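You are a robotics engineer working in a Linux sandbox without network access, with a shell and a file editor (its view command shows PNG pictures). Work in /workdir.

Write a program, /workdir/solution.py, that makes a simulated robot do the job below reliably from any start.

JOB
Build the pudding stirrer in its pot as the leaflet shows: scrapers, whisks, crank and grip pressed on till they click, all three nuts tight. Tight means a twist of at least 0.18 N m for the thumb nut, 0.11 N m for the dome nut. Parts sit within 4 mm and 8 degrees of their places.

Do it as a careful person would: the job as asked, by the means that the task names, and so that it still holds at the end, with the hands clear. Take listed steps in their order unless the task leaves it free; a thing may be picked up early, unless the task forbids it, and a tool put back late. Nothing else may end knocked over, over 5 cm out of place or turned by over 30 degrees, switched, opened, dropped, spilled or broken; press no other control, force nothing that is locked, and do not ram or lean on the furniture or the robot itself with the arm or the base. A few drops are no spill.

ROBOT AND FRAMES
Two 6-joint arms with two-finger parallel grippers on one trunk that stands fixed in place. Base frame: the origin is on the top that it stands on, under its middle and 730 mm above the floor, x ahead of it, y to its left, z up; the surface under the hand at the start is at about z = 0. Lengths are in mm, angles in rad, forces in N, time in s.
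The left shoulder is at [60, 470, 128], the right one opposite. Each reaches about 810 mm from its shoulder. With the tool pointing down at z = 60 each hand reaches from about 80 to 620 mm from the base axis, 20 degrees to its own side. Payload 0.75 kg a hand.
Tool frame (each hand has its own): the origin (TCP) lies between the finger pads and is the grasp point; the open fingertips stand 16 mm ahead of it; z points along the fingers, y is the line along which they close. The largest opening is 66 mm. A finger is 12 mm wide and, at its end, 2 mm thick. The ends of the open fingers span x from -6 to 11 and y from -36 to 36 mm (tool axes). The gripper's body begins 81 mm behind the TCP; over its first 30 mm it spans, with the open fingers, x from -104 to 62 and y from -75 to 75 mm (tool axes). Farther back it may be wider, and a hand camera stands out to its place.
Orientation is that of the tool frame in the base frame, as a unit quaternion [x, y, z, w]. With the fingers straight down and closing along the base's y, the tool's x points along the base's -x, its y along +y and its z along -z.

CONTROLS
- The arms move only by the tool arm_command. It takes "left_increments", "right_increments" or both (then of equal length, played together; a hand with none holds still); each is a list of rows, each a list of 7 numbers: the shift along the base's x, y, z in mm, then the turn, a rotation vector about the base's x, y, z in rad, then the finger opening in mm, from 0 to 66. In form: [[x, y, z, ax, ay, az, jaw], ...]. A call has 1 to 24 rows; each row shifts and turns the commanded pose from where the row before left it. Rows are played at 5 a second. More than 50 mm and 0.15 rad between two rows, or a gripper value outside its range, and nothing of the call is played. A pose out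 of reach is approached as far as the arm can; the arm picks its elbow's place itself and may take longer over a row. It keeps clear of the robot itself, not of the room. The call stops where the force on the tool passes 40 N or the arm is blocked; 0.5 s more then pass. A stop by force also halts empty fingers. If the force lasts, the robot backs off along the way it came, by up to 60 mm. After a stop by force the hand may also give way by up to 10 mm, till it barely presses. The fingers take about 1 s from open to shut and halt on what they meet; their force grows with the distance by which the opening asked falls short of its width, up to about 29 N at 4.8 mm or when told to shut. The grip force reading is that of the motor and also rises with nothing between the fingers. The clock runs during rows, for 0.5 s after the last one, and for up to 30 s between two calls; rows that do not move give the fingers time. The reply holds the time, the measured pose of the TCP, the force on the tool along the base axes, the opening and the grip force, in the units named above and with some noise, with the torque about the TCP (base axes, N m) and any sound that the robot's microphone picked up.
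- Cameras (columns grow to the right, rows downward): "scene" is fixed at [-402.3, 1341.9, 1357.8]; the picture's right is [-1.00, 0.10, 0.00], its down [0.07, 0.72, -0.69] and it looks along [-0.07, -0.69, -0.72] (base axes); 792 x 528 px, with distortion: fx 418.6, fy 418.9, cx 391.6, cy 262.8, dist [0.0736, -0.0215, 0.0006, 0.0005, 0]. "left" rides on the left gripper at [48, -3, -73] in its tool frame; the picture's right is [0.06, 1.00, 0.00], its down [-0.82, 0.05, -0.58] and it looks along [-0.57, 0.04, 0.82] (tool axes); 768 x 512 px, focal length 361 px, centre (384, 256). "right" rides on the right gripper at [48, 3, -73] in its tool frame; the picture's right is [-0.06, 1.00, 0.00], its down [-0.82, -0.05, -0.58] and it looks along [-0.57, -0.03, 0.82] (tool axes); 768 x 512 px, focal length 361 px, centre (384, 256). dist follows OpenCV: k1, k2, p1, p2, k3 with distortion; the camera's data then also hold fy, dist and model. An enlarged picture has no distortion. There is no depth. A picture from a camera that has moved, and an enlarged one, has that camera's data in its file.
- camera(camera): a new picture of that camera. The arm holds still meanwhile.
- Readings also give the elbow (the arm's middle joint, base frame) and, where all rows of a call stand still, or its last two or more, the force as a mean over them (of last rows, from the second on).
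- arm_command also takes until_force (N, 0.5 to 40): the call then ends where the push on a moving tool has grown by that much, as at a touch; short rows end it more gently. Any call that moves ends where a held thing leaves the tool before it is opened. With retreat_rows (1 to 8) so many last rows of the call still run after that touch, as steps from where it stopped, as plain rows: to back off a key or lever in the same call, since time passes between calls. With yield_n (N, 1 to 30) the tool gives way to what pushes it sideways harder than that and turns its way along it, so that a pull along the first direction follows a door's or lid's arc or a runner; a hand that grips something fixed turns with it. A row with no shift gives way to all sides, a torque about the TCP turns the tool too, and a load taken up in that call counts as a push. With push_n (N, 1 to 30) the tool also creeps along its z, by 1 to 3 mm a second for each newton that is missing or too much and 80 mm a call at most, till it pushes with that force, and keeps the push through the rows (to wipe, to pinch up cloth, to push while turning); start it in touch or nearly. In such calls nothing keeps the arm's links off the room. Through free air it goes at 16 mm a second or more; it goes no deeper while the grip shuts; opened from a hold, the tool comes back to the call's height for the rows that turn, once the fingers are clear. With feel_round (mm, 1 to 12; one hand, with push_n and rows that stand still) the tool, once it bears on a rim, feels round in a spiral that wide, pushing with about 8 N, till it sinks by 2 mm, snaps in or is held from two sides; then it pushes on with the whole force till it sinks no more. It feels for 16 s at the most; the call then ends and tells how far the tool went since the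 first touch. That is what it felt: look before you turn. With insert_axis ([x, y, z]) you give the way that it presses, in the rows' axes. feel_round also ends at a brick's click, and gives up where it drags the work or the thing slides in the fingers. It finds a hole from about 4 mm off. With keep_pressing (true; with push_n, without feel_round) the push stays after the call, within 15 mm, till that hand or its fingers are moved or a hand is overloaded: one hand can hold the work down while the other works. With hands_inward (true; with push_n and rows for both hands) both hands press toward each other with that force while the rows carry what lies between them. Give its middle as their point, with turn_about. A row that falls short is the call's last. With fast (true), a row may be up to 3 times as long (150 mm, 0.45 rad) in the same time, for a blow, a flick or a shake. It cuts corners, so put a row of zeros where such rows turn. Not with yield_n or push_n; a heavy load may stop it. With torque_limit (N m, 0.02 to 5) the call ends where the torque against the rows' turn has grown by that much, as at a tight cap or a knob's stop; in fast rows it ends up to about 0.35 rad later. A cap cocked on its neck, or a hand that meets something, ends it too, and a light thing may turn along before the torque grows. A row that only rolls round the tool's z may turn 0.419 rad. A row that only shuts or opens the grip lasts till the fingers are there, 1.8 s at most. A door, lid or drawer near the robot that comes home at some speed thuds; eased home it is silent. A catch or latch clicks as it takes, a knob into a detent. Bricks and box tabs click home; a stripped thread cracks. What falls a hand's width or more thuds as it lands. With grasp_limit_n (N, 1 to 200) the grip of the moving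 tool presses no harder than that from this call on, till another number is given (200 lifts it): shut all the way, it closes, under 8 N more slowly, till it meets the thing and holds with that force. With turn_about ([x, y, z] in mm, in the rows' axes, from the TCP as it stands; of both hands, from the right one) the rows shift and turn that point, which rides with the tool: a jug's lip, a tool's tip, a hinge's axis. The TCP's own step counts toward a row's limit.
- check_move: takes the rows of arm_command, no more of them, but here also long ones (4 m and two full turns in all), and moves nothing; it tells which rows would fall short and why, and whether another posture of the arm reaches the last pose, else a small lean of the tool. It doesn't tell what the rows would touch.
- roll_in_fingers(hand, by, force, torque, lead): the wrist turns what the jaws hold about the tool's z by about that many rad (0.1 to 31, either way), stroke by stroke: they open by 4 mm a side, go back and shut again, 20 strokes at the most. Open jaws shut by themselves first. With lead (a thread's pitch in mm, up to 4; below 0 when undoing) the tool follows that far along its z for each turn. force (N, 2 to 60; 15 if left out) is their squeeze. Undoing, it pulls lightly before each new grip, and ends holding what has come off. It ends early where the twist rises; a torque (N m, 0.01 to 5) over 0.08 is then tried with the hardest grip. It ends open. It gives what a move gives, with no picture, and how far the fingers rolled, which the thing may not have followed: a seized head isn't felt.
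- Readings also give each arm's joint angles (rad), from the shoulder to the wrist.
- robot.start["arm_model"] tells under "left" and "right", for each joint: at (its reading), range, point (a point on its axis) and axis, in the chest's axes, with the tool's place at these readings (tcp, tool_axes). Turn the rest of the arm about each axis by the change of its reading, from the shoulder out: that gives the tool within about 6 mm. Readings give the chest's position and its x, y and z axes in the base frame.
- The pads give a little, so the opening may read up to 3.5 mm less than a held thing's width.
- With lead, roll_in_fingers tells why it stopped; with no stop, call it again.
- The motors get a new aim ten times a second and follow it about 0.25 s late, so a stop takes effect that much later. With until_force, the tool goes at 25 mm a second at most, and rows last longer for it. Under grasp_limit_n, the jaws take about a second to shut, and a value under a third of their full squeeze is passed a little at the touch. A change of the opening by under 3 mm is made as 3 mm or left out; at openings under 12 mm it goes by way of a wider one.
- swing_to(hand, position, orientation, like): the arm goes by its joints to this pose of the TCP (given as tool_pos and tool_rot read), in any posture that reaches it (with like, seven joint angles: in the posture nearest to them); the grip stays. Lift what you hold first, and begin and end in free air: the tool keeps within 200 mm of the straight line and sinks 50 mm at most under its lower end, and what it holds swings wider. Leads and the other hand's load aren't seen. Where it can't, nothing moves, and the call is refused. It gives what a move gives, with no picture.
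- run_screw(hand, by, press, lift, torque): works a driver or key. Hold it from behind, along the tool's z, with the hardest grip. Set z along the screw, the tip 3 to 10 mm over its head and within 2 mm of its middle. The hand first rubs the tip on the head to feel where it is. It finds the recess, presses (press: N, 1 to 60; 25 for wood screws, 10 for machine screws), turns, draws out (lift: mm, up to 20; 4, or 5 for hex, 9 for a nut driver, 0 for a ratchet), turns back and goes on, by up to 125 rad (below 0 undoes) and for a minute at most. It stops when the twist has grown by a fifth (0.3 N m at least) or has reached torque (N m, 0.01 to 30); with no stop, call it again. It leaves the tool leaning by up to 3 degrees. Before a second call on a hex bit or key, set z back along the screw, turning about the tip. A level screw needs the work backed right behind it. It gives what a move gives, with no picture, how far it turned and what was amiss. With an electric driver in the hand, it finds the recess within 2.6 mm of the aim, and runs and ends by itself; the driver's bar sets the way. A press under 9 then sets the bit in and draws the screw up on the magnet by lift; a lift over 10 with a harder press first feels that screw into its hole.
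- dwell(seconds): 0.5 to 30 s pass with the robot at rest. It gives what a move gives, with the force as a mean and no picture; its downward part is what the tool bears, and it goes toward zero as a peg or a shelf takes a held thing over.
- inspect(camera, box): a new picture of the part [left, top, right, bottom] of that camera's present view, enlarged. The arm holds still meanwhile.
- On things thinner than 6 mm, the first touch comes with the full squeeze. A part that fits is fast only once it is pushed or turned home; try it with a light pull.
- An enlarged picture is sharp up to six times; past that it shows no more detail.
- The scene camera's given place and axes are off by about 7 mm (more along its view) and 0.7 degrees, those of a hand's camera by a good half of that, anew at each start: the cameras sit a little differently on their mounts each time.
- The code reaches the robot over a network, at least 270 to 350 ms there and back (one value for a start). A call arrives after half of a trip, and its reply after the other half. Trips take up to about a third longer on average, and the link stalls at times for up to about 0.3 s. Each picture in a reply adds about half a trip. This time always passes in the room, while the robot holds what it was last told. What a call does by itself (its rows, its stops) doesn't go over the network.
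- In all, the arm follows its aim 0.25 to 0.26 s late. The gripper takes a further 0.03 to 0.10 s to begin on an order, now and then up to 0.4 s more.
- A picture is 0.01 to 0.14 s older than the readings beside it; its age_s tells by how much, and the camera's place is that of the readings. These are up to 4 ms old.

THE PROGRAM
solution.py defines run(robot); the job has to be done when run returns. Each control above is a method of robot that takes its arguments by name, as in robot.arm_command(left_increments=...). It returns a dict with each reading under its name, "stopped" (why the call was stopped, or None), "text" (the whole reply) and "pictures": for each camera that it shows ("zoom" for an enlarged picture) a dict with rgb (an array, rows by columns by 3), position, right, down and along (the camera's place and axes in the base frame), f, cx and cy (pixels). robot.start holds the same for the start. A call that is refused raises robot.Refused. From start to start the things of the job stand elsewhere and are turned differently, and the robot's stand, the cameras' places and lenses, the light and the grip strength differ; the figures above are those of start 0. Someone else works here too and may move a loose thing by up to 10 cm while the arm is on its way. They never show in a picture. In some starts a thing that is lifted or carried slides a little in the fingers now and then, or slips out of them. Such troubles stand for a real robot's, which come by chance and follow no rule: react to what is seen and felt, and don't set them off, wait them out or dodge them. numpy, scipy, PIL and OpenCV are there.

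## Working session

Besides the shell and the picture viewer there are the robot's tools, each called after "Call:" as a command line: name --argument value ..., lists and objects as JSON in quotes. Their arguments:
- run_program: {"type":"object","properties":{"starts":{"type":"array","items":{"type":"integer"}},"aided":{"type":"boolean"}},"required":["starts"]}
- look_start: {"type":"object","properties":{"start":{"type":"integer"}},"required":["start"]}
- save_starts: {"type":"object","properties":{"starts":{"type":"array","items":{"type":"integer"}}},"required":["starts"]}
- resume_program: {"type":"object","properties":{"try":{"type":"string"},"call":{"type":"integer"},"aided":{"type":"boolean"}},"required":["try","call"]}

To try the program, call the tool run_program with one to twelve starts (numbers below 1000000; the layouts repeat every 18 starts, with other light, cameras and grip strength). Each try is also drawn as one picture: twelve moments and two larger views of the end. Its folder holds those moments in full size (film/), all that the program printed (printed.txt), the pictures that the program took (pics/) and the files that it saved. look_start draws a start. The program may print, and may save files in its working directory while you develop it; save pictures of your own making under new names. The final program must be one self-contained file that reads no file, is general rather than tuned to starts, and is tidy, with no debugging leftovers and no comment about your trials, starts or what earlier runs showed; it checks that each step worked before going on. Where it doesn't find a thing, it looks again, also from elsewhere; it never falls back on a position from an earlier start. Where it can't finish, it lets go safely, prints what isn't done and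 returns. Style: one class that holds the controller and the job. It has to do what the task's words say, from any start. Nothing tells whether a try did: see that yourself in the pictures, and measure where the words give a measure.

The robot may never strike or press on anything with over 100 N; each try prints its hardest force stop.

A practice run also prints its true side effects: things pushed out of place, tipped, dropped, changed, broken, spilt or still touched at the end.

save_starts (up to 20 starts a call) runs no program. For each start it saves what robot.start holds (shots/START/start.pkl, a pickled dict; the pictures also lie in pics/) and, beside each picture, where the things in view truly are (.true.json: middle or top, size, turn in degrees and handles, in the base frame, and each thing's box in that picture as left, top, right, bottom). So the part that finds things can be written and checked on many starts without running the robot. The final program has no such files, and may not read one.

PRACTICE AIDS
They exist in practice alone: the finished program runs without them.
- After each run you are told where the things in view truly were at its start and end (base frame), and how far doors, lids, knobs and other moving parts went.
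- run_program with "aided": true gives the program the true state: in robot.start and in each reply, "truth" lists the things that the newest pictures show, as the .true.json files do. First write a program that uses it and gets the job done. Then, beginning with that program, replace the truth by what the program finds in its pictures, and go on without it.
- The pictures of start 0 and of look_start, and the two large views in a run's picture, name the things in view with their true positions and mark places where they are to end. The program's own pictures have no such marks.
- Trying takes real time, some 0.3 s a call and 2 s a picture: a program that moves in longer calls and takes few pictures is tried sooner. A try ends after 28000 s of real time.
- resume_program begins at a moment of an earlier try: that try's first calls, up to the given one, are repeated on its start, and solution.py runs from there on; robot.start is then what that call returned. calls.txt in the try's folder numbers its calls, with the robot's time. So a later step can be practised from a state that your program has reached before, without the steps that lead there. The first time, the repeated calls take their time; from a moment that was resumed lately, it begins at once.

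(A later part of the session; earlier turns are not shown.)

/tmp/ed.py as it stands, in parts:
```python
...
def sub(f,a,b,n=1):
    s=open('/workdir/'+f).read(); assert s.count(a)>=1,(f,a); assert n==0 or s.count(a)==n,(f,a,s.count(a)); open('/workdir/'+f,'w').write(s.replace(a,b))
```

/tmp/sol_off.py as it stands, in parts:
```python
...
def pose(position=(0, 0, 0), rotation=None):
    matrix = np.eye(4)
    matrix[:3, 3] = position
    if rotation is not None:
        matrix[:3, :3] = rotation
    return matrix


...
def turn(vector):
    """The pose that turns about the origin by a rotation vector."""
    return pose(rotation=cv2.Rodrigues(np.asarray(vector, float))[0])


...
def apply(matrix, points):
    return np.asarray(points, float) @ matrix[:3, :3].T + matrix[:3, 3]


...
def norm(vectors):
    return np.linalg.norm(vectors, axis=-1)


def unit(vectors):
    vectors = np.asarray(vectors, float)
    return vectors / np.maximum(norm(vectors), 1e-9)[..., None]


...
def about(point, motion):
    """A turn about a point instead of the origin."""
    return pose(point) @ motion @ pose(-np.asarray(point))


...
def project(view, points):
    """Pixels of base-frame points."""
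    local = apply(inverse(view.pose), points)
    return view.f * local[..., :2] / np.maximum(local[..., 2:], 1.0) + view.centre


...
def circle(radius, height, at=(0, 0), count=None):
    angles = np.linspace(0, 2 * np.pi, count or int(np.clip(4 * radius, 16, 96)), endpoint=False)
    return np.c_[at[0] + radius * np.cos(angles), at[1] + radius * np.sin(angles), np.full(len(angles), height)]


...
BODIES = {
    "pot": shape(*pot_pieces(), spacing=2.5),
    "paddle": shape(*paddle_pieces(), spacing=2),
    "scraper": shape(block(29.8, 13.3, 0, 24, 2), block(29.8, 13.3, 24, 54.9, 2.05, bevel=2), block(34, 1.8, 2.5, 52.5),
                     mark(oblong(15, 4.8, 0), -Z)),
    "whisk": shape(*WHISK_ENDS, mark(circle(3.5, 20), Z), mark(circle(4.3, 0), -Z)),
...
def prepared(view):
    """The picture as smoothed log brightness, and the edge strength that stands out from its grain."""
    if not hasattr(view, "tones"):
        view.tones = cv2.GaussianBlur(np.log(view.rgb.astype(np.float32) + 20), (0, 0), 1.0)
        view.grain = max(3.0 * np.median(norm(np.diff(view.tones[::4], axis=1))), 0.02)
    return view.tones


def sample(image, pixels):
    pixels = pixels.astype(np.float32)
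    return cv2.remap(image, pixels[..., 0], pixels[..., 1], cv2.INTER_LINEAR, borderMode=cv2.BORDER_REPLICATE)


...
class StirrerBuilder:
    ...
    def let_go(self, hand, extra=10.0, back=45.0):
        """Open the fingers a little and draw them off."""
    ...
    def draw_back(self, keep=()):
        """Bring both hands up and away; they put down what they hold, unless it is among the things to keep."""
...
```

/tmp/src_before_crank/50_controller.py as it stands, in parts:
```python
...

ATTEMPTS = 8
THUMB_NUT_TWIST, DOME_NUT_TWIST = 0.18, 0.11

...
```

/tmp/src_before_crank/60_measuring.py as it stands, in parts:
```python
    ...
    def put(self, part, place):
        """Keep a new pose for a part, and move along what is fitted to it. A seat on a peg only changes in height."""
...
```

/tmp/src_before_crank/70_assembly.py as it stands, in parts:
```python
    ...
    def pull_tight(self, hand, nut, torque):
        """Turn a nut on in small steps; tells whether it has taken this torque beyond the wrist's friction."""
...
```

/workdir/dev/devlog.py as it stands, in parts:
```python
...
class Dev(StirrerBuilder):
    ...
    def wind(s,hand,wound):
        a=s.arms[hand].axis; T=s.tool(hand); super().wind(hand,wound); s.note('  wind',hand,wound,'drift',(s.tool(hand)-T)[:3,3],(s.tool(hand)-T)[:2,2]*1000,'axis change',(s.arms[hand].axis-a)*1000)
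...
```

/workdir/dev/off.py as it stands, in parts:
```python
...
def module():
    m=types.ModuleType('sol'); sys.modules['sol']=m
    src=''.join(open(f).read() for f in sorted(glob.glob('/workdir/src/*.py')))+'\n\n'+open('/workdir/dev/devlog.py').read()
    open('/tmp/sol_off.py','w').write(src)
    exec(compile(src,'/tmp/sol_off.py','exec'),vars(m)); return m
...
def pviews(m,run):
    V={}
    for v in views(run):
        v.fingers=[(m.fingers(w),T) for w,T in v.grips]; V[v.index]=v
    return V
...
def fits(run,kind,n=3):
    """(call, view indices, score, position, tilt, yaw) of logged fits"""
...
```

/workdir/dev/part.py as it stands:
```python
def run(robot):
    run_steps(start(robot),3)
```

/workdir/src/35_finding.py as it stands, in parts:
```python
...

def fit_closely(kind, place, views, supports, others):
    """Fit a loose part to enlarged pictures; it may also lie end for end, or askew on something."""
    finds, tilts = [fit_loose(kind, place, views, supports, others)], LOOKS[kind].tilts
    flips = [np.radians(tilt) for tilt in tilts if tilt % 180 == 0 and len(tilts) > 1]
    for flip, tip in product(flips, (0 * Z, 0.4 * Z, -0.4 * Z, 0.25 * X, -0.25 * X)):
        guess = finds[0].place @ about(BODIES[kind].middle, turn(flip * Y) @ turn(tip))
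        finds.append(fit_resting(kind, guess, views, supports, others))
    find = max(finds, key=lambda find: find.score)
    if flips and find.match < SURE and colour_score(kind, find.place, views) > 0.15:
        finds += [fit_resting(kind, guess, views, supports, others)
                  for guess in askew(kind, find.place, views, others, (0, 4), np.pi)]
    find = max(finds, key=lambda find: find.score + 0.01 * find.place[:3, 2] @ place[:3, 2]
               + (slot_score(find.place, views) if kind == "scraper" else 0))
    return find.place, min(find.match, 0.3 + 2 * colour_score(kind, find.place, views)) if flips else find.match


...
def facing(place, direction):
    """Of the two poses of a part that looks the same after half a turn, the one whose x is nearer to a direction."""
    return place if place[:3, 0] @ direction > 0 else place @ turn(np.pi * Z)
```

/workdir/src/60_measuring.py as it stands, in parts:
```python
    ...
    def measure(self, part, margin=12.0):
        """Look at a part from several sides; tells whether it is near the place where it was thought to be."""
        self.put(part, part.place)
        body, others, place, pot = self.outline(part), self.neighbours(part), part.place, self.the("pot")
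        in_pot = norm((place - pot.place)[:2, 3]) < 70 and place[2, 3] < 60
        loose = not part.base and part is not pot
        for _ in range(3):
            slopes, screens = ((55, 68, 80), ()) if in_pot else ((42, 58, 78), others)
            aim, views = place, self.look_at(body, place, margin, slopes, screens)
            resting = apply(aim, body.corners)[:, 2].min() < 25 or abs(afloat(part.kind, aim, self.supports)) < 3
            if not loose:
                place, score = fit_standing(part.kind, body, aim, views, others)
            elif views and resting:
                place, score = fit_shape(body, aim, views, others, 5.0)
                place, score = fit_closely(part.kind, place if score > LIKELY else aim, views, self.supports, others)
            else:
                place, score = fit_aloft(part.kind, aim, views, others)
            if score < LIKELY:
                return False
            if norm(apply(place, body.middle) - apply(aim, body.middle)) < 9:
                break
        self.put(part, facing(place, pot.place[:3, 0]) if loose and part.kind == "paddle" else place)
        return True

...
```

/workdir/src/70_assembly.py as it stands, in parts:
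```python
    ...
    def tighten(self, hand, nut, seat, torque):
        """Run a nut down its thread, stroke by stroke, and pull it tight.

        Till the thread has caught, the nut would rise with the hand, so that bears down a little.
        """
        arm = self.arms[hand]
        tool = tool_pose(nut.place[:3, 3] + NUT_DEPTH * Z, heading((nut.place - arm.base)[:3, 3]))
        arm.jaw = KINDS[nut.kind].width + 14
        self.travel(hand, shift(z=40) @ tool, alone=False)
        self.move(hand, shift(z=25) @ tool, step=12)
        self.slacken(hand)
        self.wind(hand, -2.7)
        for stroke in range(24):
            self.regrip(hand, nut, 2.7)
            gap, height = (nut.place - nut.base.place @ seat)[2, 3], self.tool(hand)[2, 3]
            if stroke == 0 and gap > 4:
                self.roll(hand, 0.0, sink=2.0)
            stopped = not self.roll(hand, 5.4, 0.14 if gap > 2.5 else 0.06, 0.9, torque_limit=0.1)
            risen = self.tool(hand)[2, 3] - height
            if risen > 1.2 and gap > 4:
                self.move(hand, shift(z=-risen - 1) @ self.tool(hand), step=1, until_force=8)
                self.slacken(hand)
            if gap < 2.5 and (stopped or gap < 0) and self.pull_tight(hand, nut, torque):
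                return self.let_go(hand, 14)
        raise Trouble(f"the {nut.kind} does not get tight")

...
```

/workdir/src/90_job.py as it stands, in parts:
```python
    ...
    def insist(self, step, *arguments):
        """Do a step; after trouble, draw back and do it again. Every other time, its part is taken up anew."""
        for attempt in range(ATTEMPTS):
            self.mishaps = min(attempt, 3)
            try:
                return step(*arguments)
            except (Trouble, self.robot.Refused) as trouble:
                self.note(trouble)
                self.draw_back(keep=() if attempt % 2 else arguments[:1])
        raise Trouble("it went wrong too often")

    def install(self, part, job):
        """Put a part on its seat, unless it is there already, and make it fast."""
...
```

```bash
cd /workdir && cat > /tmp/e1.py <<'E'
import sys; sys.path.insert(0,'/tmp')
from ed import sub
sub('src/35_finding.py','''def fit_closely(kind, place, views, supports, others):''','''def right_way_round(place, views):
    """A thumb nut's pose, turned over if the pictures tell so: its top is fluted, and its underside plain."""
    body, faces = BODIES["thumb nut"], []
    for view in views:
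        upward = unit(view.pose[:3, 3] - place[:3, 3]) @ place[:3, 2]
        rings = [circle(radius, body.high[2] * (upward > 0), count=96) for radius in (7.5, 8.5, 9.5, 10.5)]
        tones = sample(prepared(view), project(view, apply(place, rings)))[..., :2].mean((0, 2))
        faces += [(norm(np.abs(np.fft.rfft(tones))[9:34]) / 48, upward)] if abs(upward) > 0.45 else []
    ripple, upward = max(faces, default=(1.0, 1.0))
    return place if (ripple > 0.025) == (upward > 0) else place @ about(body.middle, turn(np.pi * Y))


def fit_closely(kind, place, views, supports, others):''')
sub('src/60_measuring.py','''        self.put(part, facing(place, pot.place[:3, 0]) if loose and part.kind == "paddle" else place)
''','''        if loose and part.kind == "paddle":
            place = facing(place, pot.place[:3, 0])
        if loose and part.kind == "thumb nut":
            place = right_way_round(place, views)
        self.put(part, place)
''')
sub('src/70_assembly.py','''        self.wind(hand, -2.7)
        for stroke in range(24):
''','''        self.wind(hand, -2.7)
        pulls = 0
        for stroke in range(24):
''')
sub('src/70_assembly.py','''            if gap < 2.5 and (stopped or gap < 0) and self.pull_tight(hand, nut, torque):
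                return self.let_go(hand, 14)
''','''            if gap < 2.5 and (stopped or gap < 0):
                if self.pull_tight(hand, nut, torque):
                    return self.let_go(hand, 14)
                pulls += 1
            if pulls == 4:
                break
''')
sub('src/50_controller.py','''ATTEMPTS = 8
''','''ATTEMPTS, PATIENCE = 8, 8000.0
''')
sub('src/90_job.py','''                self.draw_back(keep=() if attempt % 2 else arguments[:1])
''','''                self.draw_back(keep=() if attempt % 2 else arguments[:1])
            if self.reply["clock"] > PATIENCE:
                break
''')
E
python3 /tmp/e1.py; cat dev/devlog.py | sed -n '/^def run_steps/,$p' | head -50; cat build.py; sed -i 's/start(robot),3/start(robot),9/' dev/part.py; cat > /tmp/q.py <<'E'
import sys; sys.path.insert(0,'/workdir/dev')
from off import *
m=module()
run='runs/055_start1035'; V=pviews(m,run)
for idx,p in (((214,215,216),(163.11,177.95,2.3)),((199,200,201),(193.68,248.17,2.28))):
    print(m.right_way_round(m.pose(p),[V[i] for i in idx])[:3,2:].T)
for e in fits(run,'thumb nut')[:9]:
    print(e[1],e[2],e[3],e[4],m.right_way_round(m.pose(e[3]),[V[i] for i in e[1]])[2,2])
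E
python3 /tmp/q.py
```

```text
def run_steps(b,until=99):
    try:
        for k,(name,step) in enumerate(b.steps()):
            if k<b.step or k>until: continue
            checkpoint(b,f's{k}'); t=time.time(); b.note('=== STEP',k,name); step(); b.step=k+1; b.note('done %.0fs real, cpu %.0f'%(time.time()-t,time.process_time()))
    except Exception: b.note(traceback.format_exc())
    b.draw_back()
    truth_report(b)
"""usage: build.py [dev script ...] [ck=runs/NNN_startS/ck_name.pkl] -> solution.py (src/*.py, then dev scripts appended)"""
import glob,sys,base64,zlib,re,os
s=''.join(open(f).read() for f in sorted(glob.glob('/workdir/src/*.py')))
open('/workdir/dev/sol.py','w').write(s)
if len(sys.argv)>1:
    s+='\n\n'+open('/workdir/dev/devlog.py').read(); blob=None; n0=0
    for f in sys.argv[1:]:
        if f.startswith('ck='):
            f=f[3:]; blob=base64.b64encode(zlib.compress(open(f,'rb').read())).decode()
            name=os.path.basename(f)[3:-4]
            n0=int(re.findall(r'CHECKPOINT %s call (\d+)'%re.escape(name),open(os.path.dirname(f)+'/out.txt').read())[-1]); print('resume',os.path.dirname(f),'call',n0)
        else: s+='\n\n'+open(f).read()
    s+=f'\nBLOB={blob!r}\nN0={n0}\n'
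compile(s,'solution.py','exec')
open('/workdir/solution.py','w').write(s)
[[  0.     0.    -1.  ]
 [163.13 177.95  16.2 ]]
[[  0.     0.     1.  ]
 [193.68 248.17   2.28]]
(167, 168, 169) 0.64 [332.04 230.35  10.63] 0.6 1.0
(175, 176, 177) 0.69 [227.04  93.89 100.15] 1.4 1.0
(184, 185, 186) 0.7 [227.28  93.83 100.12] 1.1 1.0
(199, 200, 201) 0.67 [193.83 248.15   2.18] 0.2 1.0
(207, 208, 209) 0.18 [234.01 164.55  14.62] 63.5 1.0
(214, 215, 216) 0.7 [163.1  178.01   2.41] 0.8 -1.0
(222, 223, 224) 0.7 [ 223.99 -114.17   94.13] 1.5 -1.0
(228, 229, 230) 0.69 [ 224.01 -114.26   94.06] 1.9 -1.0
(285, 286, 287) 0.67 [ 211.12 -126.61   94.42] 1.5 -1.0
```

```bash
cd /workdir && python3 build.py dev/part.py ck=runs/055_start1035/ck_s9.pkl; sed -n 870,880p runs/055_start1035/calls.txt | cut -c1-120
```

```text
resume runs/055_start1035 call 836
870 1682.0 s arm_command
871 1684.4 s arm_command
872 1684.8 s inspect
873 1688.2 s arm_command
874 1689.4 s arm_command
875 1691.3 s arm_command
876 1693.7 s arm_command
877 1698.4 s arm_command
878 1698.8 s inspect
879 1703.9 s arm_command
880 1704.3 s inspect
```

Call:
resume_program --try "055_start1035" --call 876 --aided true

```text
start 1035: the program ran to its end; ended at 2144 s after 188 calls; force stops 0; side effects: none; picture: runs/056_start1035/film.png
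truly, at the start (base frame, mm): stirring pot middle [404.0, 7.0, 52.0], turned -90.0 degrees; stirrer paddle middle [435.0, 290.0, 71.0], turned -45.0 degrees; half lid middle [420.0, -274.0, 22.0], turned 0.0 degrees; half lid middle [507.0, -418.0, 22.0], turned -150.0 degrees; wooden bridge middle [365.0, -190.0, 24.0], turned 0.0 degrees; shaft bush middle [167.0, -397.0, 11.0], turned 96.0 degrees; pot scraper middle [232.0, 476.0, 7.0], turned 12.0 degrees; whisk cage middle [330.0, 310.0, 41.0], turned -90.0 degrees; thumb nut middle [330.0, 230.0, 17.0], turned -90.0 degrees; pot scraper middle [248.0, 273.0, 17.0], turned 80.0 degrees; whisk cage middle [190.0, 422.0, 17.0], turned 142.0 degrees; thumb nut middle [192.0, 246.0, 7.0], turned 66.0 degrees; stirrer crank middle [295.0, -288.0, 27.0], turned -90.0 degrees; dome nut middle [244.0, -416.0, 20.0], turned 102.0 degrees; wooden grip middle [249.0, -245.0, 23.0], turned -27.0 degrees; paddle board middle [365.0, 310.0, 5.0], turned -90.0 degrees
truly, at the end (base frame, mm): stirring pot middle [225.0, -13.0, 52.0], turned -91.0 degrees; stirrer paddle middle [224.0, -13.0, 66.0], turned -91.0 degrees; half lid middle [420.0, -274.0, 22.0], turned 0.0 degrees; half lid middle [507.0, -418.0, 22.0], turned -150.0 degrees; wooden bridge middle [225.0, -13.0, 86.0], turned 89.0 degrees; shaft bush middle [225.0, -13.0, 92.0], turned 140.0 degrees; pot scraper middle [224.0, 47.0, 38.0], turned -91.0 degrees; whisk cage middle [178.0, -12.0, 41.0], turned -57.0 degrees; thumb nut middle [227.0, 91.0, 99.0], turned -125.0 degrees; pot scraper middle [223.0, -73.0, 38.0], turned 89.0 degrees; whisk cage middle [270.0, -13.0, 41.0], turned 50.0 degrees; thumb nut middle [223.0, -117.0, 99.0], turned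 -32.0 degrees; stirrer crank middle [295.0, -288.0, 27.0], turned -90.0 degrees; dome nut middle [244.0, -416.0, 20.0], turned 102.0 degrees; wooden grip middle [246.0, -251.0, 22.0], turned -109.0 degrees; paddle board middle [365.0, 310.0, 5.0], turned -90.0 degrees
```

```bash
cd /workdir && grep -v "  fit \|permits\|  roll \| wind " runs/056_start1035/out.txt | cut -c1-150 | head -50
```

```text
[836 1694s] CHECKPOINT s9 call 836
[836 1694s] === STEP 9 thumb nut
[841 1694s]   choose_grasp thumb nut -> (0.34,left,T[195.3 247.9 20.4],46.60) lean 7 
[857 1739s]     close thumb nut [3, 4, 5] 0.21 at [194.96 246.37   5.58] d [ 4.16 -0.07  2.57] col 0.04 tilt 30.8 yaw 167.3
[869 1768s]     close thumb nut [9, 10, 11] 0.72 at [163.12 178.15   2.9 ] d [0.07 0.04 0.16] col 0.93 tilt 0.8 yaw -33.0
[869 1768s]   search thumb nut -> None  
[869 1768s]   hemming_in thumb nut -> None  
[872 1768s]   choose_grasp thumb nut . -> (6.03,left,T[162.9 173.4 22.2],46.60) lean 1 
[876 1784s]   settle left T[162.9 173.4 22.2] [ 4.5  0.  11. ] -> 0.58  
[877 1785s]   take_hold left thumb nut -> None w 25.3 span 26.6 
[879 1787s]   plan_hand_over left . -> (T[360.  0. 190.],T[-0.  0. 18.5],45)  
[888 1812s]   settle right T[361.9 -25.7 182.4] [ 4.5  0.  11. ] -> 0.92  
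[889 1814s]   take_hold right thumb nut -> None w 25.3 span 26.6 
[894 1823s]   fetch thumb nut . -> (right,T[103.5  0.  92. ]) lean 2 12s
[899 1834s]   settle right T[ 221.4 -115.3 130.1] [-2.23  0.1  20.47] -> 0.41  
[902 1839s]   lower right T[ 224.2 -114.4  94.8] -> 5.19 [-0.54 -0.51  5.57] ['stopped in row 2 (right hand): the force on the tool changed by as much
[910 1855s]   sits_right thumb nut T[ 224.2 -114.4  94.8] 10.00 -> True [-0.59  0.05  5.43] 
[934 1908s]   settle right T[ 223.9 -114.6 119.7] [ 4.5  0.  11. ] 0.80 0.80 4 -> 0.13  
[965 1992s]   settle right T[ 223.2 -114.9 116.4] [ 4.5  0.  11. ] 0.80 0.80 4 -> 0.43  
[995 2100s]   settle right T[ 222. -115.4 114.3] [ 4.5  0.  11. ] 0.80 0.80 4 -> 0.65  
[1004 2116s]   settle right T[ 217.7 -115.7 113.6] [ 4.5  0.  11. ] 0.80 0.80 4 -> 0.55  
[1020 2134s]   pull_tight right thumb nut 0.18 -> True  
[1022 2138s] done 326s real, cpu 17
[1023 2144s]   draw_back -> None  
[1024 2144s] TRUTH [('pot', 225, -13, 52, -91, 0), ('paddle', 224, -13, 66, -91, 0), ('bridge', 225, -13, 86, 89, 0), ('bush', 225, -13, 92, 140, 0), 
```

```bash
cd /workdir && python3 build.py && python3 dev/lint.py && cp solution.py dev/final_a.py; wc solution.py; head -24 solution.py
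```

```text
attrs never read []
undefined []
long [] 2387 lines
  2387  15612 129567 solution.py
"""Builds the pudding stirrer in its pot with two soft arms and their hand cameras.

The arms are first calibrated against the printed leaflet. Parts are then found and
measured by fitting their outlines to pictures, stood upright where they lie otherwise,
and fitted in the leaflet's order. Every step is checked before the next one begins.
Lengths are in mm, angles in rad; a pose is a 4 x 4 matrix in the base frame.
"""
import re
from dataclasses import dataclass
from functools import lru_cache
from itertools import combinations, product
from types import SimpleNamespace

import cv2
import numpy as np
from scipy import ndimage
from scipy.optimize import least_squares
from scipy.spatial.transform import Rotation

# ---------------------------------------------------------------- poses

X, Y, Z = np.eye(3)
```

Call:
run_program --starts '[5000,5001,5002,5003,5004,5005,5006,5007,5008,5009]'

```text
start 5000: the program ran to its end; ended at 3240 s after 1472 calls; force stops 0; side effects: none; picture: runs/057_start5000/film.png
truly, at the start (base frame, mm): stirring pot middle [365.0, 115.0, 52.0], turned -90.0 degrees; stirrer paddle middle [427.0, 387.0, 71.0], turned -46.0 degrees; half lid middle [409.0, -190.0, 22.0], turned -177.0 degrees; half lid middle [263.0, -383.0, 19.0], turned 93.0 degrees; wooden bridge middle [357.0, -106.0, 24.0], turned 2.0 degrees; shaft bush middle [380.0, -358.0, 11.0], turned -79.0 degrees; pot scraper middle [149.0, 334.0, 7.0], turned -92.0 degrees; whisk cage middle [323.0, 408.0, 41.0], turned -91.0 degrees; thumb nut middle [322.0, 328.0, 17.0], turned -91.0 degrees; pot scraper middle [157.0, 287.0, 7.0], turned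 21.0 degrees; whisk cage middle [256.0, 427.0, 27.0], turned -12.0 degrees; thumb nut middle [217.0, 341.0, 17.0], turned 113.0 degrees; stirrer crank middle [290.0, -207.0, 27.0], turned -88.0 degrees; dome nut middle [331.0, -362.0, 10.0], turned 74.0 degrees; wooden grip middle [145.0, -96.0, 12.0], turned -149.0 degrees; bridge board middle [360.0, -206.0, 9.0], turned -88.0 degrees
truly, at the end (base frame, mm): stirring pot middle [164.0, 16.0, 52.0], turned -90.0 degrees; stirrer paddle middle [163.0, 16.0, 66.0], turned -91.0 degrees; half lid middle [110.0, 18.0, 86.0], turned 90.0 degrees; half lid middle [216.0, 17.0, 86.0], turned -91.0 degrees; wooden bridge middle [163.0, 17.0, 86.0], turned 90.0 degrees; shaft bush middle [163.0, 16.0, 92.0], turned -20.0 degrees; pot scraper middle [165.0, 76.0, 38.0], turned 88.0 degrees; whisk cage middle [209.0, 15.0, 41.0], turned -78.0 degrees; thumb nut middle [164.0, 120.0, 99.0], turned 72.0 degrees; thumb nut middle [163.0, -88.0, 99.0], turned 148.0 degrees; stirrer crank middle [163.0, -12.0, 119.0], turned -92.0 degrees; dome nut middle [163.0, 16.0, 127.0], turned 39.0 degrees; wooden grip middle [162.0, -43.0, 132.0], turned -61.0 degrees; paddle board middle [358.0, 407.0, 5.0], turned -91.0 degrees; bridge board middle [360.0, -206.0, 9.0], turned -88.0 degrees
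   126 s  calibrated on 98 pairs of pictures to 0.33 px
   711 s  pot: done
   810 s  paddle: done
   920 s  scraper: done
  1045 s  scraper: done
  1160 s  whisk: done
  1254 s  whisk: done
  1347 s  bridge: done
  1480 s  bush: done
  1842 s  thumb nut: done
  2237 s  thumb nut: done
  2382 s  lid: done
  2494 s  lid: done
  2646 s  crank: done
  3020 s  dome nut: done
  3129 s  grip: done
  3235 s  crank's turn: done
  3240 s  the stirrer is built

start 5001: the program ran to its end; ended at 3334 s after 1503 calls; force stops 0; side effects: none; picture: runs/057_start5001/film.png
truly, at the start (base frame, mm): stirring pot middle [365.0, 115.0, 52.0], turned -90.0 degrees; stirrer paddle middle [435.0, 390.0, 71.0], turned -45.0 degrees; half lid middle [411.0, -174.0, 22.0], turned 4.0 degrees; half lid middle [482.0, -262.0, 22.0], turned 12.0 degrees; wooden bridge middle [350.0, -94.0, 24.0], turned 4.0 degrees; shaft bush middle [232.0, -304.0, 21.0], turned -113.0 degrees; pot scraper middle [262.0, 582.0, 7.0], turned -13.0 degrees; whisk cage middle [330.0, 410.0, 41.0], turned -90.0 degrees; thumb nut middle [295.0, 320.0, 17.0], turned 17.0 degrees; pot scraper middle [242.0, 411.0, 17.0], turned 179.0 degrees; whisk cage middle [311.0, 567.0, 17.0], turned -14.0 degrees; thumb nut middle [268.0, 504.0, 17.0], turned -163.0 degrees; stirrer crank middle [287.0, -197.0, 27.0], turned -86.0 degrees; dome nut middle [484.0, -3.0, 10.0], turned -37.0 degrees; wooden grip middle [390.0, -358.0, 12.0], turned -45.0 degrees; bridge board middle [357.0, -194.0, 9.0], turned -86.0 degrees
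truly, at the end (base frame, mm): stirring pot middle [208.0, 32.0, 52.0], turned -90.0 degrees; stirrer paddle middle [208.0, 31.0, 66.0], turned -93.0 degrees; half lid middle [155.0, 33.0, 86.0], turned 89.0 degrees; half lid middle [258.0, 33.0, 86.0], turned -90.0 degrees; wooden bridge middle [207.0, 32.0, 86.0], turned 90.0 degrees; shaft bush middle [207.0, 31.0, 92.0], turned -84.0 degrees; whisk cage middle [254.0, 29.0, 41.0], turned -75.0 degrees; thumb nut middle [208.0, 136.0, 99.0], turned 7.0 degrees; pot scraper middle [205.0, -29.0, 38.0], turned -92.0 degrees; thumb nut middle [208.0, -72.0, 99.0], turned -157.0 degrees; stirrer crank middle [207.0, 3.0, 119.0], turned -92.0 degrees; dome nut middle [208.0, 31.0, 127.0], turned -59.0 degrees; wooden grip middle [205.0, -28.0, 132.0], turned 32.0 degrees; paddle board middle [365.0, 410.0, 5.0], turned -90.0 degrees; bridge board middle [357.0, -194.0, 9.0], turned -86.0 degrees
   127 s  calibrated on 103 pairs of pictures to 0.56 px
   382 s  pot: done
   496 s  paddle: done
   670 s  scraper: done
   804 s  scraper: done
   932 s  whisk: done
  1024 s  whisk: done
  1077 s  the right hand finds no free way to [212.  37. 166.]
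  1159 s  bridge: done
  1254 s  the bush does not go down onto its seat
  1357 s  bush: done
  1707 s  thumb nut: done
  2155 s  thumb nut: done
  2304 s  lid: done
  2439 s  lid: done
  2500 s  the crank has slipped out of the fingers
  2725 s  crank: done
  3137 s  dome nut: done
  3255 s  grip: done
  3330 s  crank's turn: done
  3334 s  the stirrer is built

start 5002: the program ran to its end; ended at 3145 s after 1417 calls; force stops 0; side effects: none; picture: runs/057_start5002/film.png
truly, at the start (base frame, mm): stirring pot middle [377.0, 115.0, 52.0], turned -92.0 degrees; stirrer paddle middle [435.0, 390.0, 71.0], turned -45.0 degrees; half lid middle [410.0, -176.0, 22.0], turned 3.0 degrees; half lid middle [507.0, -325.0, 23.0], turned -65.0 degrees; wooden bridge middle [350.0, -95.0, 24.0], turned 3.0 degrees; shaft bush middle [244.0, -297.0, 21.0], turned -145.0 degrees; pot scraper middle [266.0, 579.0, 7.0], turned 21.0 degrees; whisk cage middle [278.0, 452.0, 27.0], turned -108.0 degrees; thumb nut middle [330.0, 330.0, 17.0], turned -90.0 degrees; pot scraper middle [222.0, 572.0, 7.0], turned 56.0 degrees; whisk cage middle [356.0, 559.0, 18.0], turned 77.0 degrees; stirrer crank middle [286.0, -196.0, 27.0], turned -87.0 degrees; dome nut middle [371.0, -345.0, 15.0], turned 7.0 degrees; wooden grip middle [190.0, -361.0, 12.0], turned -167.0 degrees; paddle board middle [365.0, 410.0, 5.0], turned -90.0 degrees; bridge board middle [356.0, -195.0, 9.0], turned -87.0 degrees
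truly, at the end (base frame, mm): stirring pot middle [187.0, 29.0, 52.0], turned -93.0 degrees; stirrer paddle middle [188.0, 29.0, 66.0], turned -90.0 degrees; half lid middle [134.0, 33.0, 86.0], turned 87.0 degrees; half lid middle [240.0, 27.0, 86.0], turned -92.0 degrees; wooden bridge middle [187.0, 28.0, 86.0], turned 87.0 degrees; shaft bush middle [188.0, 29.0, 92.0], turned -106.0 degrees; pot scraper middle [189.0, 89.0, 38.0], turned -90.0 degrees; whisk cage middle [234.0, 29.0, 41.0], turned -20.0 degrees; thumb nut middle [192.0, 133.0, 99.0], turned 165.0 degrees; whisk cage middle [142.0, 29.0, 41.0], turned 63.0 degrees; thumb nut middle [182.0, -75.0, 99.0], turned 175.0 degrees; stirrer crank middle [188.0, 1.0, 119.0], turned -90.0 degrees; dome nut middle [188.0, 29.0, 127.0], turned -20.0 degrees; wooden grip middle [188.0, -30.0, 132.0], turned -97.0 degrees; paddle board middle [365.0, 410.0, 5.0], turned -90.0 degrees; bridge board middle [355.0, -195.0, 9.0], turned -87.0 degrees
   137 s  calibrated on 103 pairs of pictures to 0.31 px
   327 s  pot: done
   408 s  paddle: done
   519 s  scraper: done
   699 s  scraper: done
   816 s  whisk: done
   987 s  the whisk has been moved
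  1111 s  whisk: done
  1226 s  bridge: done
  1351 s  bush: done
  1709 s  thumb nut: done
  2115 s  thumb nut: done
  2251 s  lid: done
  2340 s  lid: done
  2503 s  crank: done
  2921 s  dome nut: done
  3042 s  grip: done
  3140 s  crank's turn: done
  3145 s  the stirrer is built

start 5003: the program ran to its end; ended at 2850 s after 1301 calls; force stops 0; side effects: none; picture: runs/057_start5003/film.png
truly, at the start (base frame, mm): stirring pot middle [406.0, 123.0, 52.0], turned -86.0 degrees; stirrer paddle middle [435.0, 390.0, 71.0], turned -45.0 degrees; half lid middle [420.0, -174.0, 22.0], turned 0.0 degrees; half lid middle [475.0, -305.0, 22.0], turned 12.0 degrees; wooden bridge middle [365.0, -90.0, 24.0], turned 0.0 degrees; shaft bush middle [322.0, -379.0, 11.0], turned -59.0 degrees; pot scraper middle [182.0, 252.0, 7.0], turned 97.0 degrees; whisk cage middle [330.0, 410.0, 41.0], turned -90.0 degrees; thumb nut middle [330.0, 330.0, 17.0], turned -90.0 degrees; pot scraper middle [246.0, 287.0, 17.0], turned -118.0 degrees; whisk cage middle [292.0, 571.0, 17.0], turned 156.0 degrees; thumb nut middle [220.0, 531.0, 17.0], turned -30.0 degrees; stirrer crank middle [295.0, -188.0, 27.0], turned -90.0 degrees; dome nut middle [345.0, -327.0, 20.0], turned 168.0 degrees; wooden grip middle [170.0, -109.0, 12.0], turned -104.0 degrees; bridge board middle [365.0, -190.0, 9.0], turned -90.0 degrees
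truly, at the end (base frame, mm): stirring pot middle [177.0, 38.0, 52.0], turned -86.0 degrees; stirrer paddle middle [178.0, 37.0, 66.0], turned -89.0 degrees; half lid middle [229.0, 42.0, 86.0], turned -86.0 degrees; half lid middle [123.0, 33.0, 86.0], turned 94.0 degrees; wooden bridge middle [176.0, 37.0, 86.0], turned 94.0 degrees; shaft bush middle [177.0, 38.0, 92.0], turned -28.0 degrees; thumb nut middle [169.0, 142.0, 99.0], turned 133.0 degrees; thumb nut middle [184.0, -66.0, 99.0], turned 75.0 degrees; stirrer crank middle [179.0, 9.0, 119.0], turned -88.0 degrees; dome nut middle [178.0, 37.0, 127.0], turned -136.0 degrees; wooden grip middle [180.0, -22.0, 132.0], turned -75.0 degrees; paddle board middle [365.0, 410.0, 5.0], turned -90.0 degrees; bridge board middle [365.0, -190.0, 9.0], turned -90.0 degrees
   126 s  calibrated on 103 pairs of pictures to 0.35 px
   350 s  pot: done
   432 s  paddle: done
   544 s  scraper: done
   662 s  scraper: done
   792 s  whisk: done
   873 s  whisk: done
   977 s  bridge: done
  1102 s  bush: done
  1454 s  thumb nut: done
  1853 s  thumb nut: done
  1999 s  lid: done
  2114 s  lid: done
  2269 s  crank: done
  2633 s  dome nut: done
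  2758 s  grip: done
  2846 s  crank's turn: done
  2850 s  the stirrer is built

start 5004: the program ran to its end; ended at 2908 s after 1371 calls; force stops 0; side effects: none; picture: runs/057_start5004/film.png
truly, at the start (base frame, mm): stirring pot middle [404.0, 119.0, 52.0], turned -88.0 degrees; stirrer paddle middle [435.0, 390.0, 71.0], turned -45.0 degrees; half lid middle [424.0, -177.0, 22.0], turned 0.0 degrees; half lid middle [494.0, -340.0, 21.0], turned 131.0 degrees; wooden bridge middle [370.0, -92.0, 24.0], turned 0.0 degrees; shaft bush middle [314.0, -388.0, 11.0], turned -147.0 degrees; pot scraper middle [240.0, 444.0, 17.0], turned -31.0 degrees; whisk cage middle [330.0, 410.0, 41.0], turned -90.0 degrees; thumb nut middle [330.0, 330.0, 17.0], turned -90.0 degrees; pot scraper middle [227.0, 253.0, 7.0], turned -103.0 degrees; whisk cage middle [295.0, 540.0, 27.0], turned -5.0 degrees; thumb nut middle [248.0, 306.0, 17.0], turned -25.0 degrees; stirrer crank middle [299.0, -190.0, 27.0], turned -90.0 degrees; dome nut middle [181.0, -313.0, 10.0], turned 26.0 degrees; wooden grip middle [379.0, -319.0, 22.0], turned 104.0 degrees; bridge board middle [369.0, -192.0, 9.0], turned -90.0 degrees
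truly, at the end (base frame, mm): stirring pot middle [175.0, 39.0, 52.0], turned -89.0 degrees; stirrer paddle middle [176.0, 39.0, 66.0], turned -92.0 degrees; half lid middle [228.0, 40.0, 86.0], turned -90.0 degrees; half lid middle [122.0, 39.0, 86.0], turned 91.0 degrees; wooden bridge middle [174.0, 38.0, 86.0], turned 91.0 degrees; shaft bush middle [175.0, 39.0, 92.0], turned 6.0 degrees; whisk cage middle [222.0, 37.0, 41.0], turned -95.0 degrees; thumb nut middle [174.0, 143.0, 99.0], turned -164.0 degrees; pot scraper middle [174.0, -21.0, 38.0], turned 88.0 degrees; thumb nut middle [177.0, -65.0, 99.0], turned 140.0 degrees; stirrer crank middle [175.0, 11.0, 119.0], turned -92.0 degrees; dome nut middle [176.0, 39.0, 127.0], turned 48.0 degrees; wooden grip middle [174.0, -20.0, 132.0], turned -16.0 degrees; paddle board middle [365.0, 410.0, 5.0], turned -90.0 degrees; bridge board middle [369.0, -192.0, 9.0], turned -90.0 degrees
   123 s  calibrated on 103 pairs of pictures to 0.32 px
   328 s  pot: done
   425 s  paddle: done
   542 s  scraper: done
   687 s  scraper: done
   821 s  whisk: done
   910 s  whisk: done
  1006 s  bridge: done
  1154 s  bush: done
  1503 s  thumb nut: done
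  1959 s  thumb nut: done
  2092 s  lid: done
  2197 s  lid: done
  2339 s  crank: done
  2713 s  dome nut: done
  2828 s  grip: done
  2901 s  crank's turn: done
  2908 s  the stirrer is built

start 5005: the program ran to its end; ended at 3407 s after 1629 calls; force stops 0; side effects: none; picture: runs/057_start5005/film.png
truly, at the start (base frame, mm): stirring pot middle [365.0, 115.0, 52.0], turned -90.0 degrees; stirrer paddle middle [435.0, 390.0, 71.0], turned -45.0 degrees; half lid middle [414.0, -162.0, 22.0], turned 1.0 degrees; half lid middle [449.0, -313.0, 22.0], turned -82.0 degrees; wooden bridge middle [357.0, -78.0, 24.0], turned 1.0 degrees; shaft bush middle [279.0, -368.0, 11.0], turned -145.0 degrees; pot scraper middle [252.0, 476.0, 17.0], turned -36.0 degrees; whisk cage middle [330.0, 410.0, 41.0], turned -90.0 degrees; thumb nut middle [291.0, 342.0, 17.0], turned 35.0 degrees; pot scraper middle [283.0, 299.0, 17.0], turned 156.0 degrees; whisk cage middle [324.0, 563.0, 17.0], turned 31.0 degrees; thumb nut middle [160.0, 261.0, 7.0], turned -101.0 degrees; stirrer crank middle [289.0, -178.0, 27.0], turned -89.0 degrees; dome nut middle [169.0, -296.0, 10.0], turned 179.0 degrees; wooden grip middle [631.0, -236.0, 12.0], turned -21.0 degrees; bridge board middle [359.0, -178.0, 9.0], turned -89.0 degrees
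truly, at the end (base frame, mm): stirring pot middle [162.0, 49.0, 52.0], turned -91.0 degrees; stirrer paddle middle [160.0, 48.0, 66.0], turned -91.0 degrees; half lid middle [109.0, 51.0, 86.0], turned 89.0 degrees; half lid middle [215.0, 49.0, 86.0], turned -91.0 degrees; wooden bridge middle [162.0, 48.0, 86.0], turned 89.0 degrees; shaft bush middle [161.0, 48.0, 92.0], turned -73.0 degrees; thumb nut middle [163.0, 153.0, 99.0], turned -32.0 degrees; thumb nut middle [161.0, -55.0, 99.0], turned 113.0 degrees; stirrer crank middle [160.0, 20.0, 119.0], turned -91.0 degrees; dome nut middle [160.0, 48.0, 127.0], turned -79.0 degrees; wooden grip middle [159.0, -11.0, 132.0], turned -100.0 degrees; paddle board middle [365.0, 410.0, 5.0], turned -90.0 degrees; bridge board middle [359.0, -178.0, 9.0], turned -89.0 degrees
   116 s  calibrated on 103 pairs of pictures to 0.28 px
   274 s  pot: done
   350 s  paddle: done
   464 s  scraper: done
   627 s  scraper: done
   703 s  whisk: done
   816 s  whisk: done
   920 s  bridge: done
  1042 s  bush: done
  1380 s  thumb nut: done
  1751 s  thumb nut: done
  1898 s  lid: done
  1992 s  lid: done
  2139 s  crank: done
  2514 s  the dome nut does not sit right
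  2712 s  the dome nut cannot be got into a hold that serves
  3159 s  dome nut: done
  3266 s  grip: done
  3403 s  crank's turn: done
  3407 s  the stirrer is built

start 5006: the program ran to its end; ended at 2844 s after 1368 calls; force stops 0; side effects: none; picture: runs/057_start5006/film.png
truly, at the start (base frame, mm): stirring pot middle [365.0, -85.0, 52.0], turned -90.0 degrees; stirrer paddle middle [435.0, 190.0, 71.0], turned -45.0 degrees; half lid middle [420.0, -374.0, 22.0], turned 0.0 degrees; half lid middle [489.0, -479.0, 22.0], turned -174.0 degrees; wooden bridge middle [365.0, -290.0, 24.0], turned 0.0 degrees; shaft bush middle [360.0, -556.0, 11.0], turned -142.0 degrees; pot scraper middle [357.0, 384.0, 7.0], turned 65.0 degrees; whisk cage middle [330.0, 210.0, 41.0], turned -90.0 degrees; thumb nut middle [330.0, 130.0, 17.0], turned -90.0 degrees; pot scraper middle [226.0, 55.0, 12.0], turned 161.0 degrees; whisk cage middle [151.0, 116.0, 17.0], turned -34.0 degrees; stirrer crank middle [295.0, -388.0, 27.0], turned -90.0 degrees; dome nut middle [440.0, -560.0, 10.0], turned 76.0 degrees; wooden grip middle [243.0, -498.0, 23.0], turned 119.0 degrees; bridge board middle [365.0, -390.0, 9.0], turned -90.0 degrees; paddle board middle [365.0, 210.0, 5.0], turned -90.0 degrees
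truly, at the end (base frame, mm): stirring pot middle [243.0, -24.0, 52.0], turned -95.0 degrees; stirrer paddle middle [244.0, -25.0, 66.0], turned -96.0 degrees; half lid middle [190.0, -19.0, 86.0], turned 85.0 degrees; half lid middle [296.0, -28.0, 86.0], turned -95.0 degrees; wooden bridge middle [242.0, -25.0, 86.0], turned 85.0 degrees; shaft bush middle [243.0, -25.0, 92.0], turned -45.0 degrees; pot scraper middle [251.0, 34.0, 38.0], turned -97.0 degrees; whisk cage middle [198.0, -20.0, 41.0], turned 125.0 degrees; thumb nut middle [252.0, 80.0, 99.0], turned -104.0 degrees; pot scraper middle [237.0, -85.0, 38.0], turned -96.0 degrees; whisk cage middle [290.0, -30.0, 41.0], turned 30.0 degrees; thumb nut middle [233.0, -128.0, 99.0], turned -55.0 degrees; stirrer crank middle [241.0, -53.0, 119.0], turned -97.0 degrees; dome nut middle [244.0, -25.0, 127.0], turned -163.0 degrees; wooden grip middle [237.0, -84.0, 132.0], turned -20.0 degrees; bridge board middle [365.0, -390.0, 9.0], turned -90.0 degrees
   123 s  calibrated on 103 pairs of pictures to 0.49 px
   349 s  pot: done
   485 s  paddle: done
   599 s  scraper: done
   717 s  scraper: done
   825 s  whisk: done
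   919 s  whisk: done
  1009 s  bridge: done
  1118 s  bush: done
  1523 s  thumb nut: done
  1901 s  thumb nut: done
  2022 s  lid: done
  2104 s  lid: done
  2242 s  crank: done
  2630 s  dome nut: done
  2762 s  grip: done
  2840 s  crank's turn: done
  2844 s  the stirrer is built

start 5007: the program ran to its end; ended at 2888 s after 1364 calls; force stops 0; side effects: none; picture: runs/057_start5007/film.png
truly, at the start (base frame, mm): stirring pot middle [365.0, -35.0, 52.0], turned -90.0 degrees; stirrer paddle middle [435.0, 240.0, 71.0], turned -45.0 degrees; half lid middle [420.0, -324.0, 22.0], turned 0.0 degrees; half lid middle [420.0, -422.0, 22.0], turned 0.0 degrees; wooden bridge middle [365.0, -240.0, 24.0], turned 0.0 degrees; shaft bush middle [335.0, -528.0, 11.0], turned -107.0 degrees; pot scraper middle [493.0, 58.0, 7.0], turned 112.0 degrees; whisk cage middle [330.0, 260.0, 41.0], turned -90.0 degrees; thumb nut middle [330.0, 180.0, 17.0], turned -90.0 degrees; pot scraper middle [342.0, 400.0, 14.0], turned 167.0 degrees; whisk cage middle [175.0, 172.0, 17.0], turned -147.0 degrees; thumb nut middle [313.0, 438.0, 7.0], turned -9.0 degrees; stirrer crank middle [295.0, -338.0, 27.0], turned -90.0 degrees; wooden grip middle [419.0, -491.0, 18.0], turned -46.0 degrees; bridge board middle [365.0, -340.0, 9.0], turned -90.0 degrees; paddle board middle [365.0, 260.0, 5.0], turned -90.0 degrees
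truly, at the end (base frame, mm): stirring pot middle [217.0, -17.0, 52.0], turned -88.0 degrees; stirrer paddle middle [218.0, -17.0, 66.0], turned -88.0 degrees; half lid middle [164.0, -20.0, 86.0], turned 92.0 degrees; half lid middle [270.0, -15.0, 86.0], turned -88.0 degrees; wooden bridge middle [217.0, -17.0, 86.0], turned 92.0 degrees; shaft bush middle [218.0, -17.0, 92.0], turned 6.0 degrees; pot scraper middle [216.0, 43.0, 38.0], turned -91.0 degrees; thumb nut middle [213.0, 87.0, 99.0], turned -117.0 degrees; pot scraper middle [220.0, -77.0, 38.0], turned 92.0 degrees; whisk cage middle [264.0, -15.0, 41.0], turned 28.0 degrees; thumb nut middle [221.0, -121.0, 99.0], turned 84.0 degrees; stirrer crank middle [219.0, -45.0, 119.0], turned -88.0 degrees; dome nut middle [218.0, -17.0, 127.0], turned 178.0 degrees; wooden grip middle [220.0, -76.0, 132.0], turned -77.0 degrees; bridge board middle [365.0, -340.0, 9.0], turned -90.0 degrees; paddle board middle [365.0, 260.0, 5.0], turned -90.0 degrees
   124 s  calibrated on 103 pairs of pictures to 0.45 px
   291 s  pot: done
   408 s  paddle: done
   534 s  scraper: done
   656 s  scraper: done
   789 s  whisk: done
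   875 s  whisk: done
   957 s  bridge: done
  1078 s  bush: done
  1514 s  thumb nut: done
  1944 s  thumb nut: done
  2069 s  lid: done
  2148 s  lid: done
  2285 s  crank: done
  2676 s  dome nut: done
  2810 s  grip: done
  2883 s  crank's turn: done
  2888 s  the stirrer is built

start 5008: the program ran to its end; ended at 3352 s after 1531 calls; force stops 0; side effects: none; picture: runs/057_start5008/film.png
truly, at the start (base frame, mm): stirring pot middle [365.0, 15.0, 52.0], turned -90.0 degrees; stirrer paddle middle [435.0, 290.0, 71.0], turned -45.0 degrees; half lid middle [418.0, -278.0, 22.0], turned 1.0 degrees; half lid middle [409.0, -420.0, 22.0], turned -36.0 degrees; wooden bridge middle [362.0, -194.0, 24.0], turned 1.0 degrees; shaft bush middle [282.0, -473.0, 11.0], turned 106.0 degrees; pot scraper middle [257.0, 437.0, 17.0], turned -4.0 degrees; whisk cage middle [290.0, 349.0, 27.0], turned 33.0 degrees; thumb nut middle [330.0, 230.0, 17.0], turned -90.0 degrees; pot scraper middle [210.0, 171.0, 14.0], turned 178.0 degrees; whisk cage middle [314.0, 475.0, 17.0], turned 62.0 degrees; thumb nut middle [151.0, 200.0, 7.0], turned -124.0 degrees; stirrer crank middle [293.0, -293.0, 27.0], turned -89.0 degrees; dome nut middle [173.0, -413.0, 10.0], turned -164.0 degrees; wooden grip middle [115.0, -254.0, 12.0], turned -160.0 degrees; bridge board middle [363.0, -294.0, 9.0], turned -89.0 degrees
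truly, at the end (base frame, mm): stirring pot middle [186.0, -28.0, 52.0], turned -86.0 degrees; stirrer paddle middle [185.0, -26.0, 66.0], turned -89.0 degrees; half lid middle [133.0, -32.0, 86.0], turned 94.0 degrees; half lid middle [239.0, -24.0, 86.0], turned -86.0 degrees; wooden bridge middle [184.0, -28.0, 86.0], turned 94.0 degrees; shaft bush middle [185.0, -27.0, 92.0], turned 94.0 degrees; whisk cage middle [231.0, -26.0, 41.0], turned 37.0 degrees; thumb nut middle [178.0, 76.0, 99.0], turned -170.0 degrees; pot scraper middle [184.0, 34.0, 38.0], turned -89.0 degrees; thumb nut middle [193.0, -131.0, 99.0], turned -98.0 degrees; stirrer crank middle [185.0, -54.0, 119.0], turned -89.0 degrees; dome nut middle [185.0, -26.0, 127.0], turned -166.0 degrees; wooden grip middle [186.0, -85.0, 132.0], turned -12.0 degrees; bridge board middle [363.0, -294.0, 9.0], turned -89.0 degrees; paddle board middle [365.0, 310.0, 5.0], turned -90.0 degrees
   130 s  calibrated on 103 pairs of pictures to 0.70 px
   491 s  pot: done
   609 s  paddle: done
   739 s  scraper: done
   862 s  scraper: done
  1011 s  whisk: done
  1120 s  whisk: done
  1199 s  bridge: done
  1710 s  bush: done
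  2073 s  thumb nut: done
  2450 s  thumb nut: done
  2559 s  lid: done
  2642 s  lid: done
  2785 s  crank: done
  3198 s  dome nut: done
  3313 s  grip: done
  3343 s  crank's turn: done
  3352 s  the stirrer is built

start 5009: the program ran to its end; ended at 3961 s after 1626 calls; force stops 0; side effects: none; picture: runs/057_start5009/film.png
truly, at the start (base frame, mm): stirring pot middle [371.0, -86.0, 52.0], turned -90.0 degrees; stirrer paddle middle [435.0, 190.0, 71.0], turned -45.0 degrees; half lid middle [420.0, -374.0, 22.0], turned 0.0 degrees; half lid middle [477.0, -554.0, 19.0], turned -14.0 degrees; wooden bridge middle [365.0, -290.0, 24.0], turned 0.0 degrees; shaft bush middle [355.0, -471.0, 21.0], turned 11.0 degrees; pot scraper middle [245.0, 211.0, 17.0], turned 42.0 degrees; whisk cage middle [330.0, 210.0, 41.0], turned -90.0 degrees; thumb nut middle [330.0, 130.0, 17.0], turned -90.0 degrees; pot scraper middle [227.0, 92.0, 17.0], turned -44.0 degrees; whisk cage middle [264.0, 372.0, 16.0], turned 169.0 degrees; thumb nut middle [486.0, -67.0, 7.0], turned -3.0 degrees; stirrer crank middle [295.0, -388.0, 27.0], turned -90.0 degrees; dome nut middle [329.0, -559.0, 10.0], turned -76.0 degrees; wooden grip middle [294.0, -568.0, 12.0], turned -86.0 degrees; bridge board middle [365.0, -390.0, 9.0], turned -90.0 degrees
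truly, at the end (base frame, mm): stirring pot middle [371.0, -86.0, 52.0], turned -90.0 degrees; stirrer paddle middle [435.0, 190.0, 71.0], turned -45.0 degrees; half lid middle [420.0, -374.0, 22.0], turned 0.0 degrees; half lid middle [477.0, -554.0, 19.0], turned -14.0 degrees; wooden bridge middle [365.0, -290.0, 24.0], turned 0.0 degrees; shaft bush middle [355.0, -471.0, 21.0], turned 11.0 degrees; pot scraper middle [245.0, 211.0, 17.0], turned 42.0 degrees; whisk cage middle [330.0, 210.0, 41.0], turned -90.0 degrees; thumb nut middle [330.0, 130.0, 17.0], turned -90.0 degrees; pot scraper middle [227.0, 92.0, 17.0], turned -44.0 degrees; whisk cage middle [264.0, 372.0, 16.0], turned 169.0 degrees; thumb nut middle [486.0, -67.0, 7.0], turned -3.0 degrees; stirrer crank middle [295.0, -388.0, 27.0], turned -90.0 degrees; dome nut middle [329.0, -559.0, 10.0], turned -76.0 degrees; wooden grip middle [294.0, -568.0, 12.0], turned -86.0 degrees; bridge board middle [365.0, -390.0, 9.0], turned -90.0 degrees
   123 s  calibrated on 103 pairs of pictures to 0.40 px
   744 s  the grip is nowhere to be seen
  1238 s  the grip is nowhere to be seen
  1703 s  the grip is nowhere to be seen
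  2167 s  the grip is nowhere to be seen
  2644 s  the grip is nowhere to be seen
  3112 s  the grip is nowhere to be seen
  3525 s  the grip is nowhere to be seen
  3961 s  the grip is nowhere to be seen
  3961 s  it went wrong too often
  3961 s  not done: everything
```

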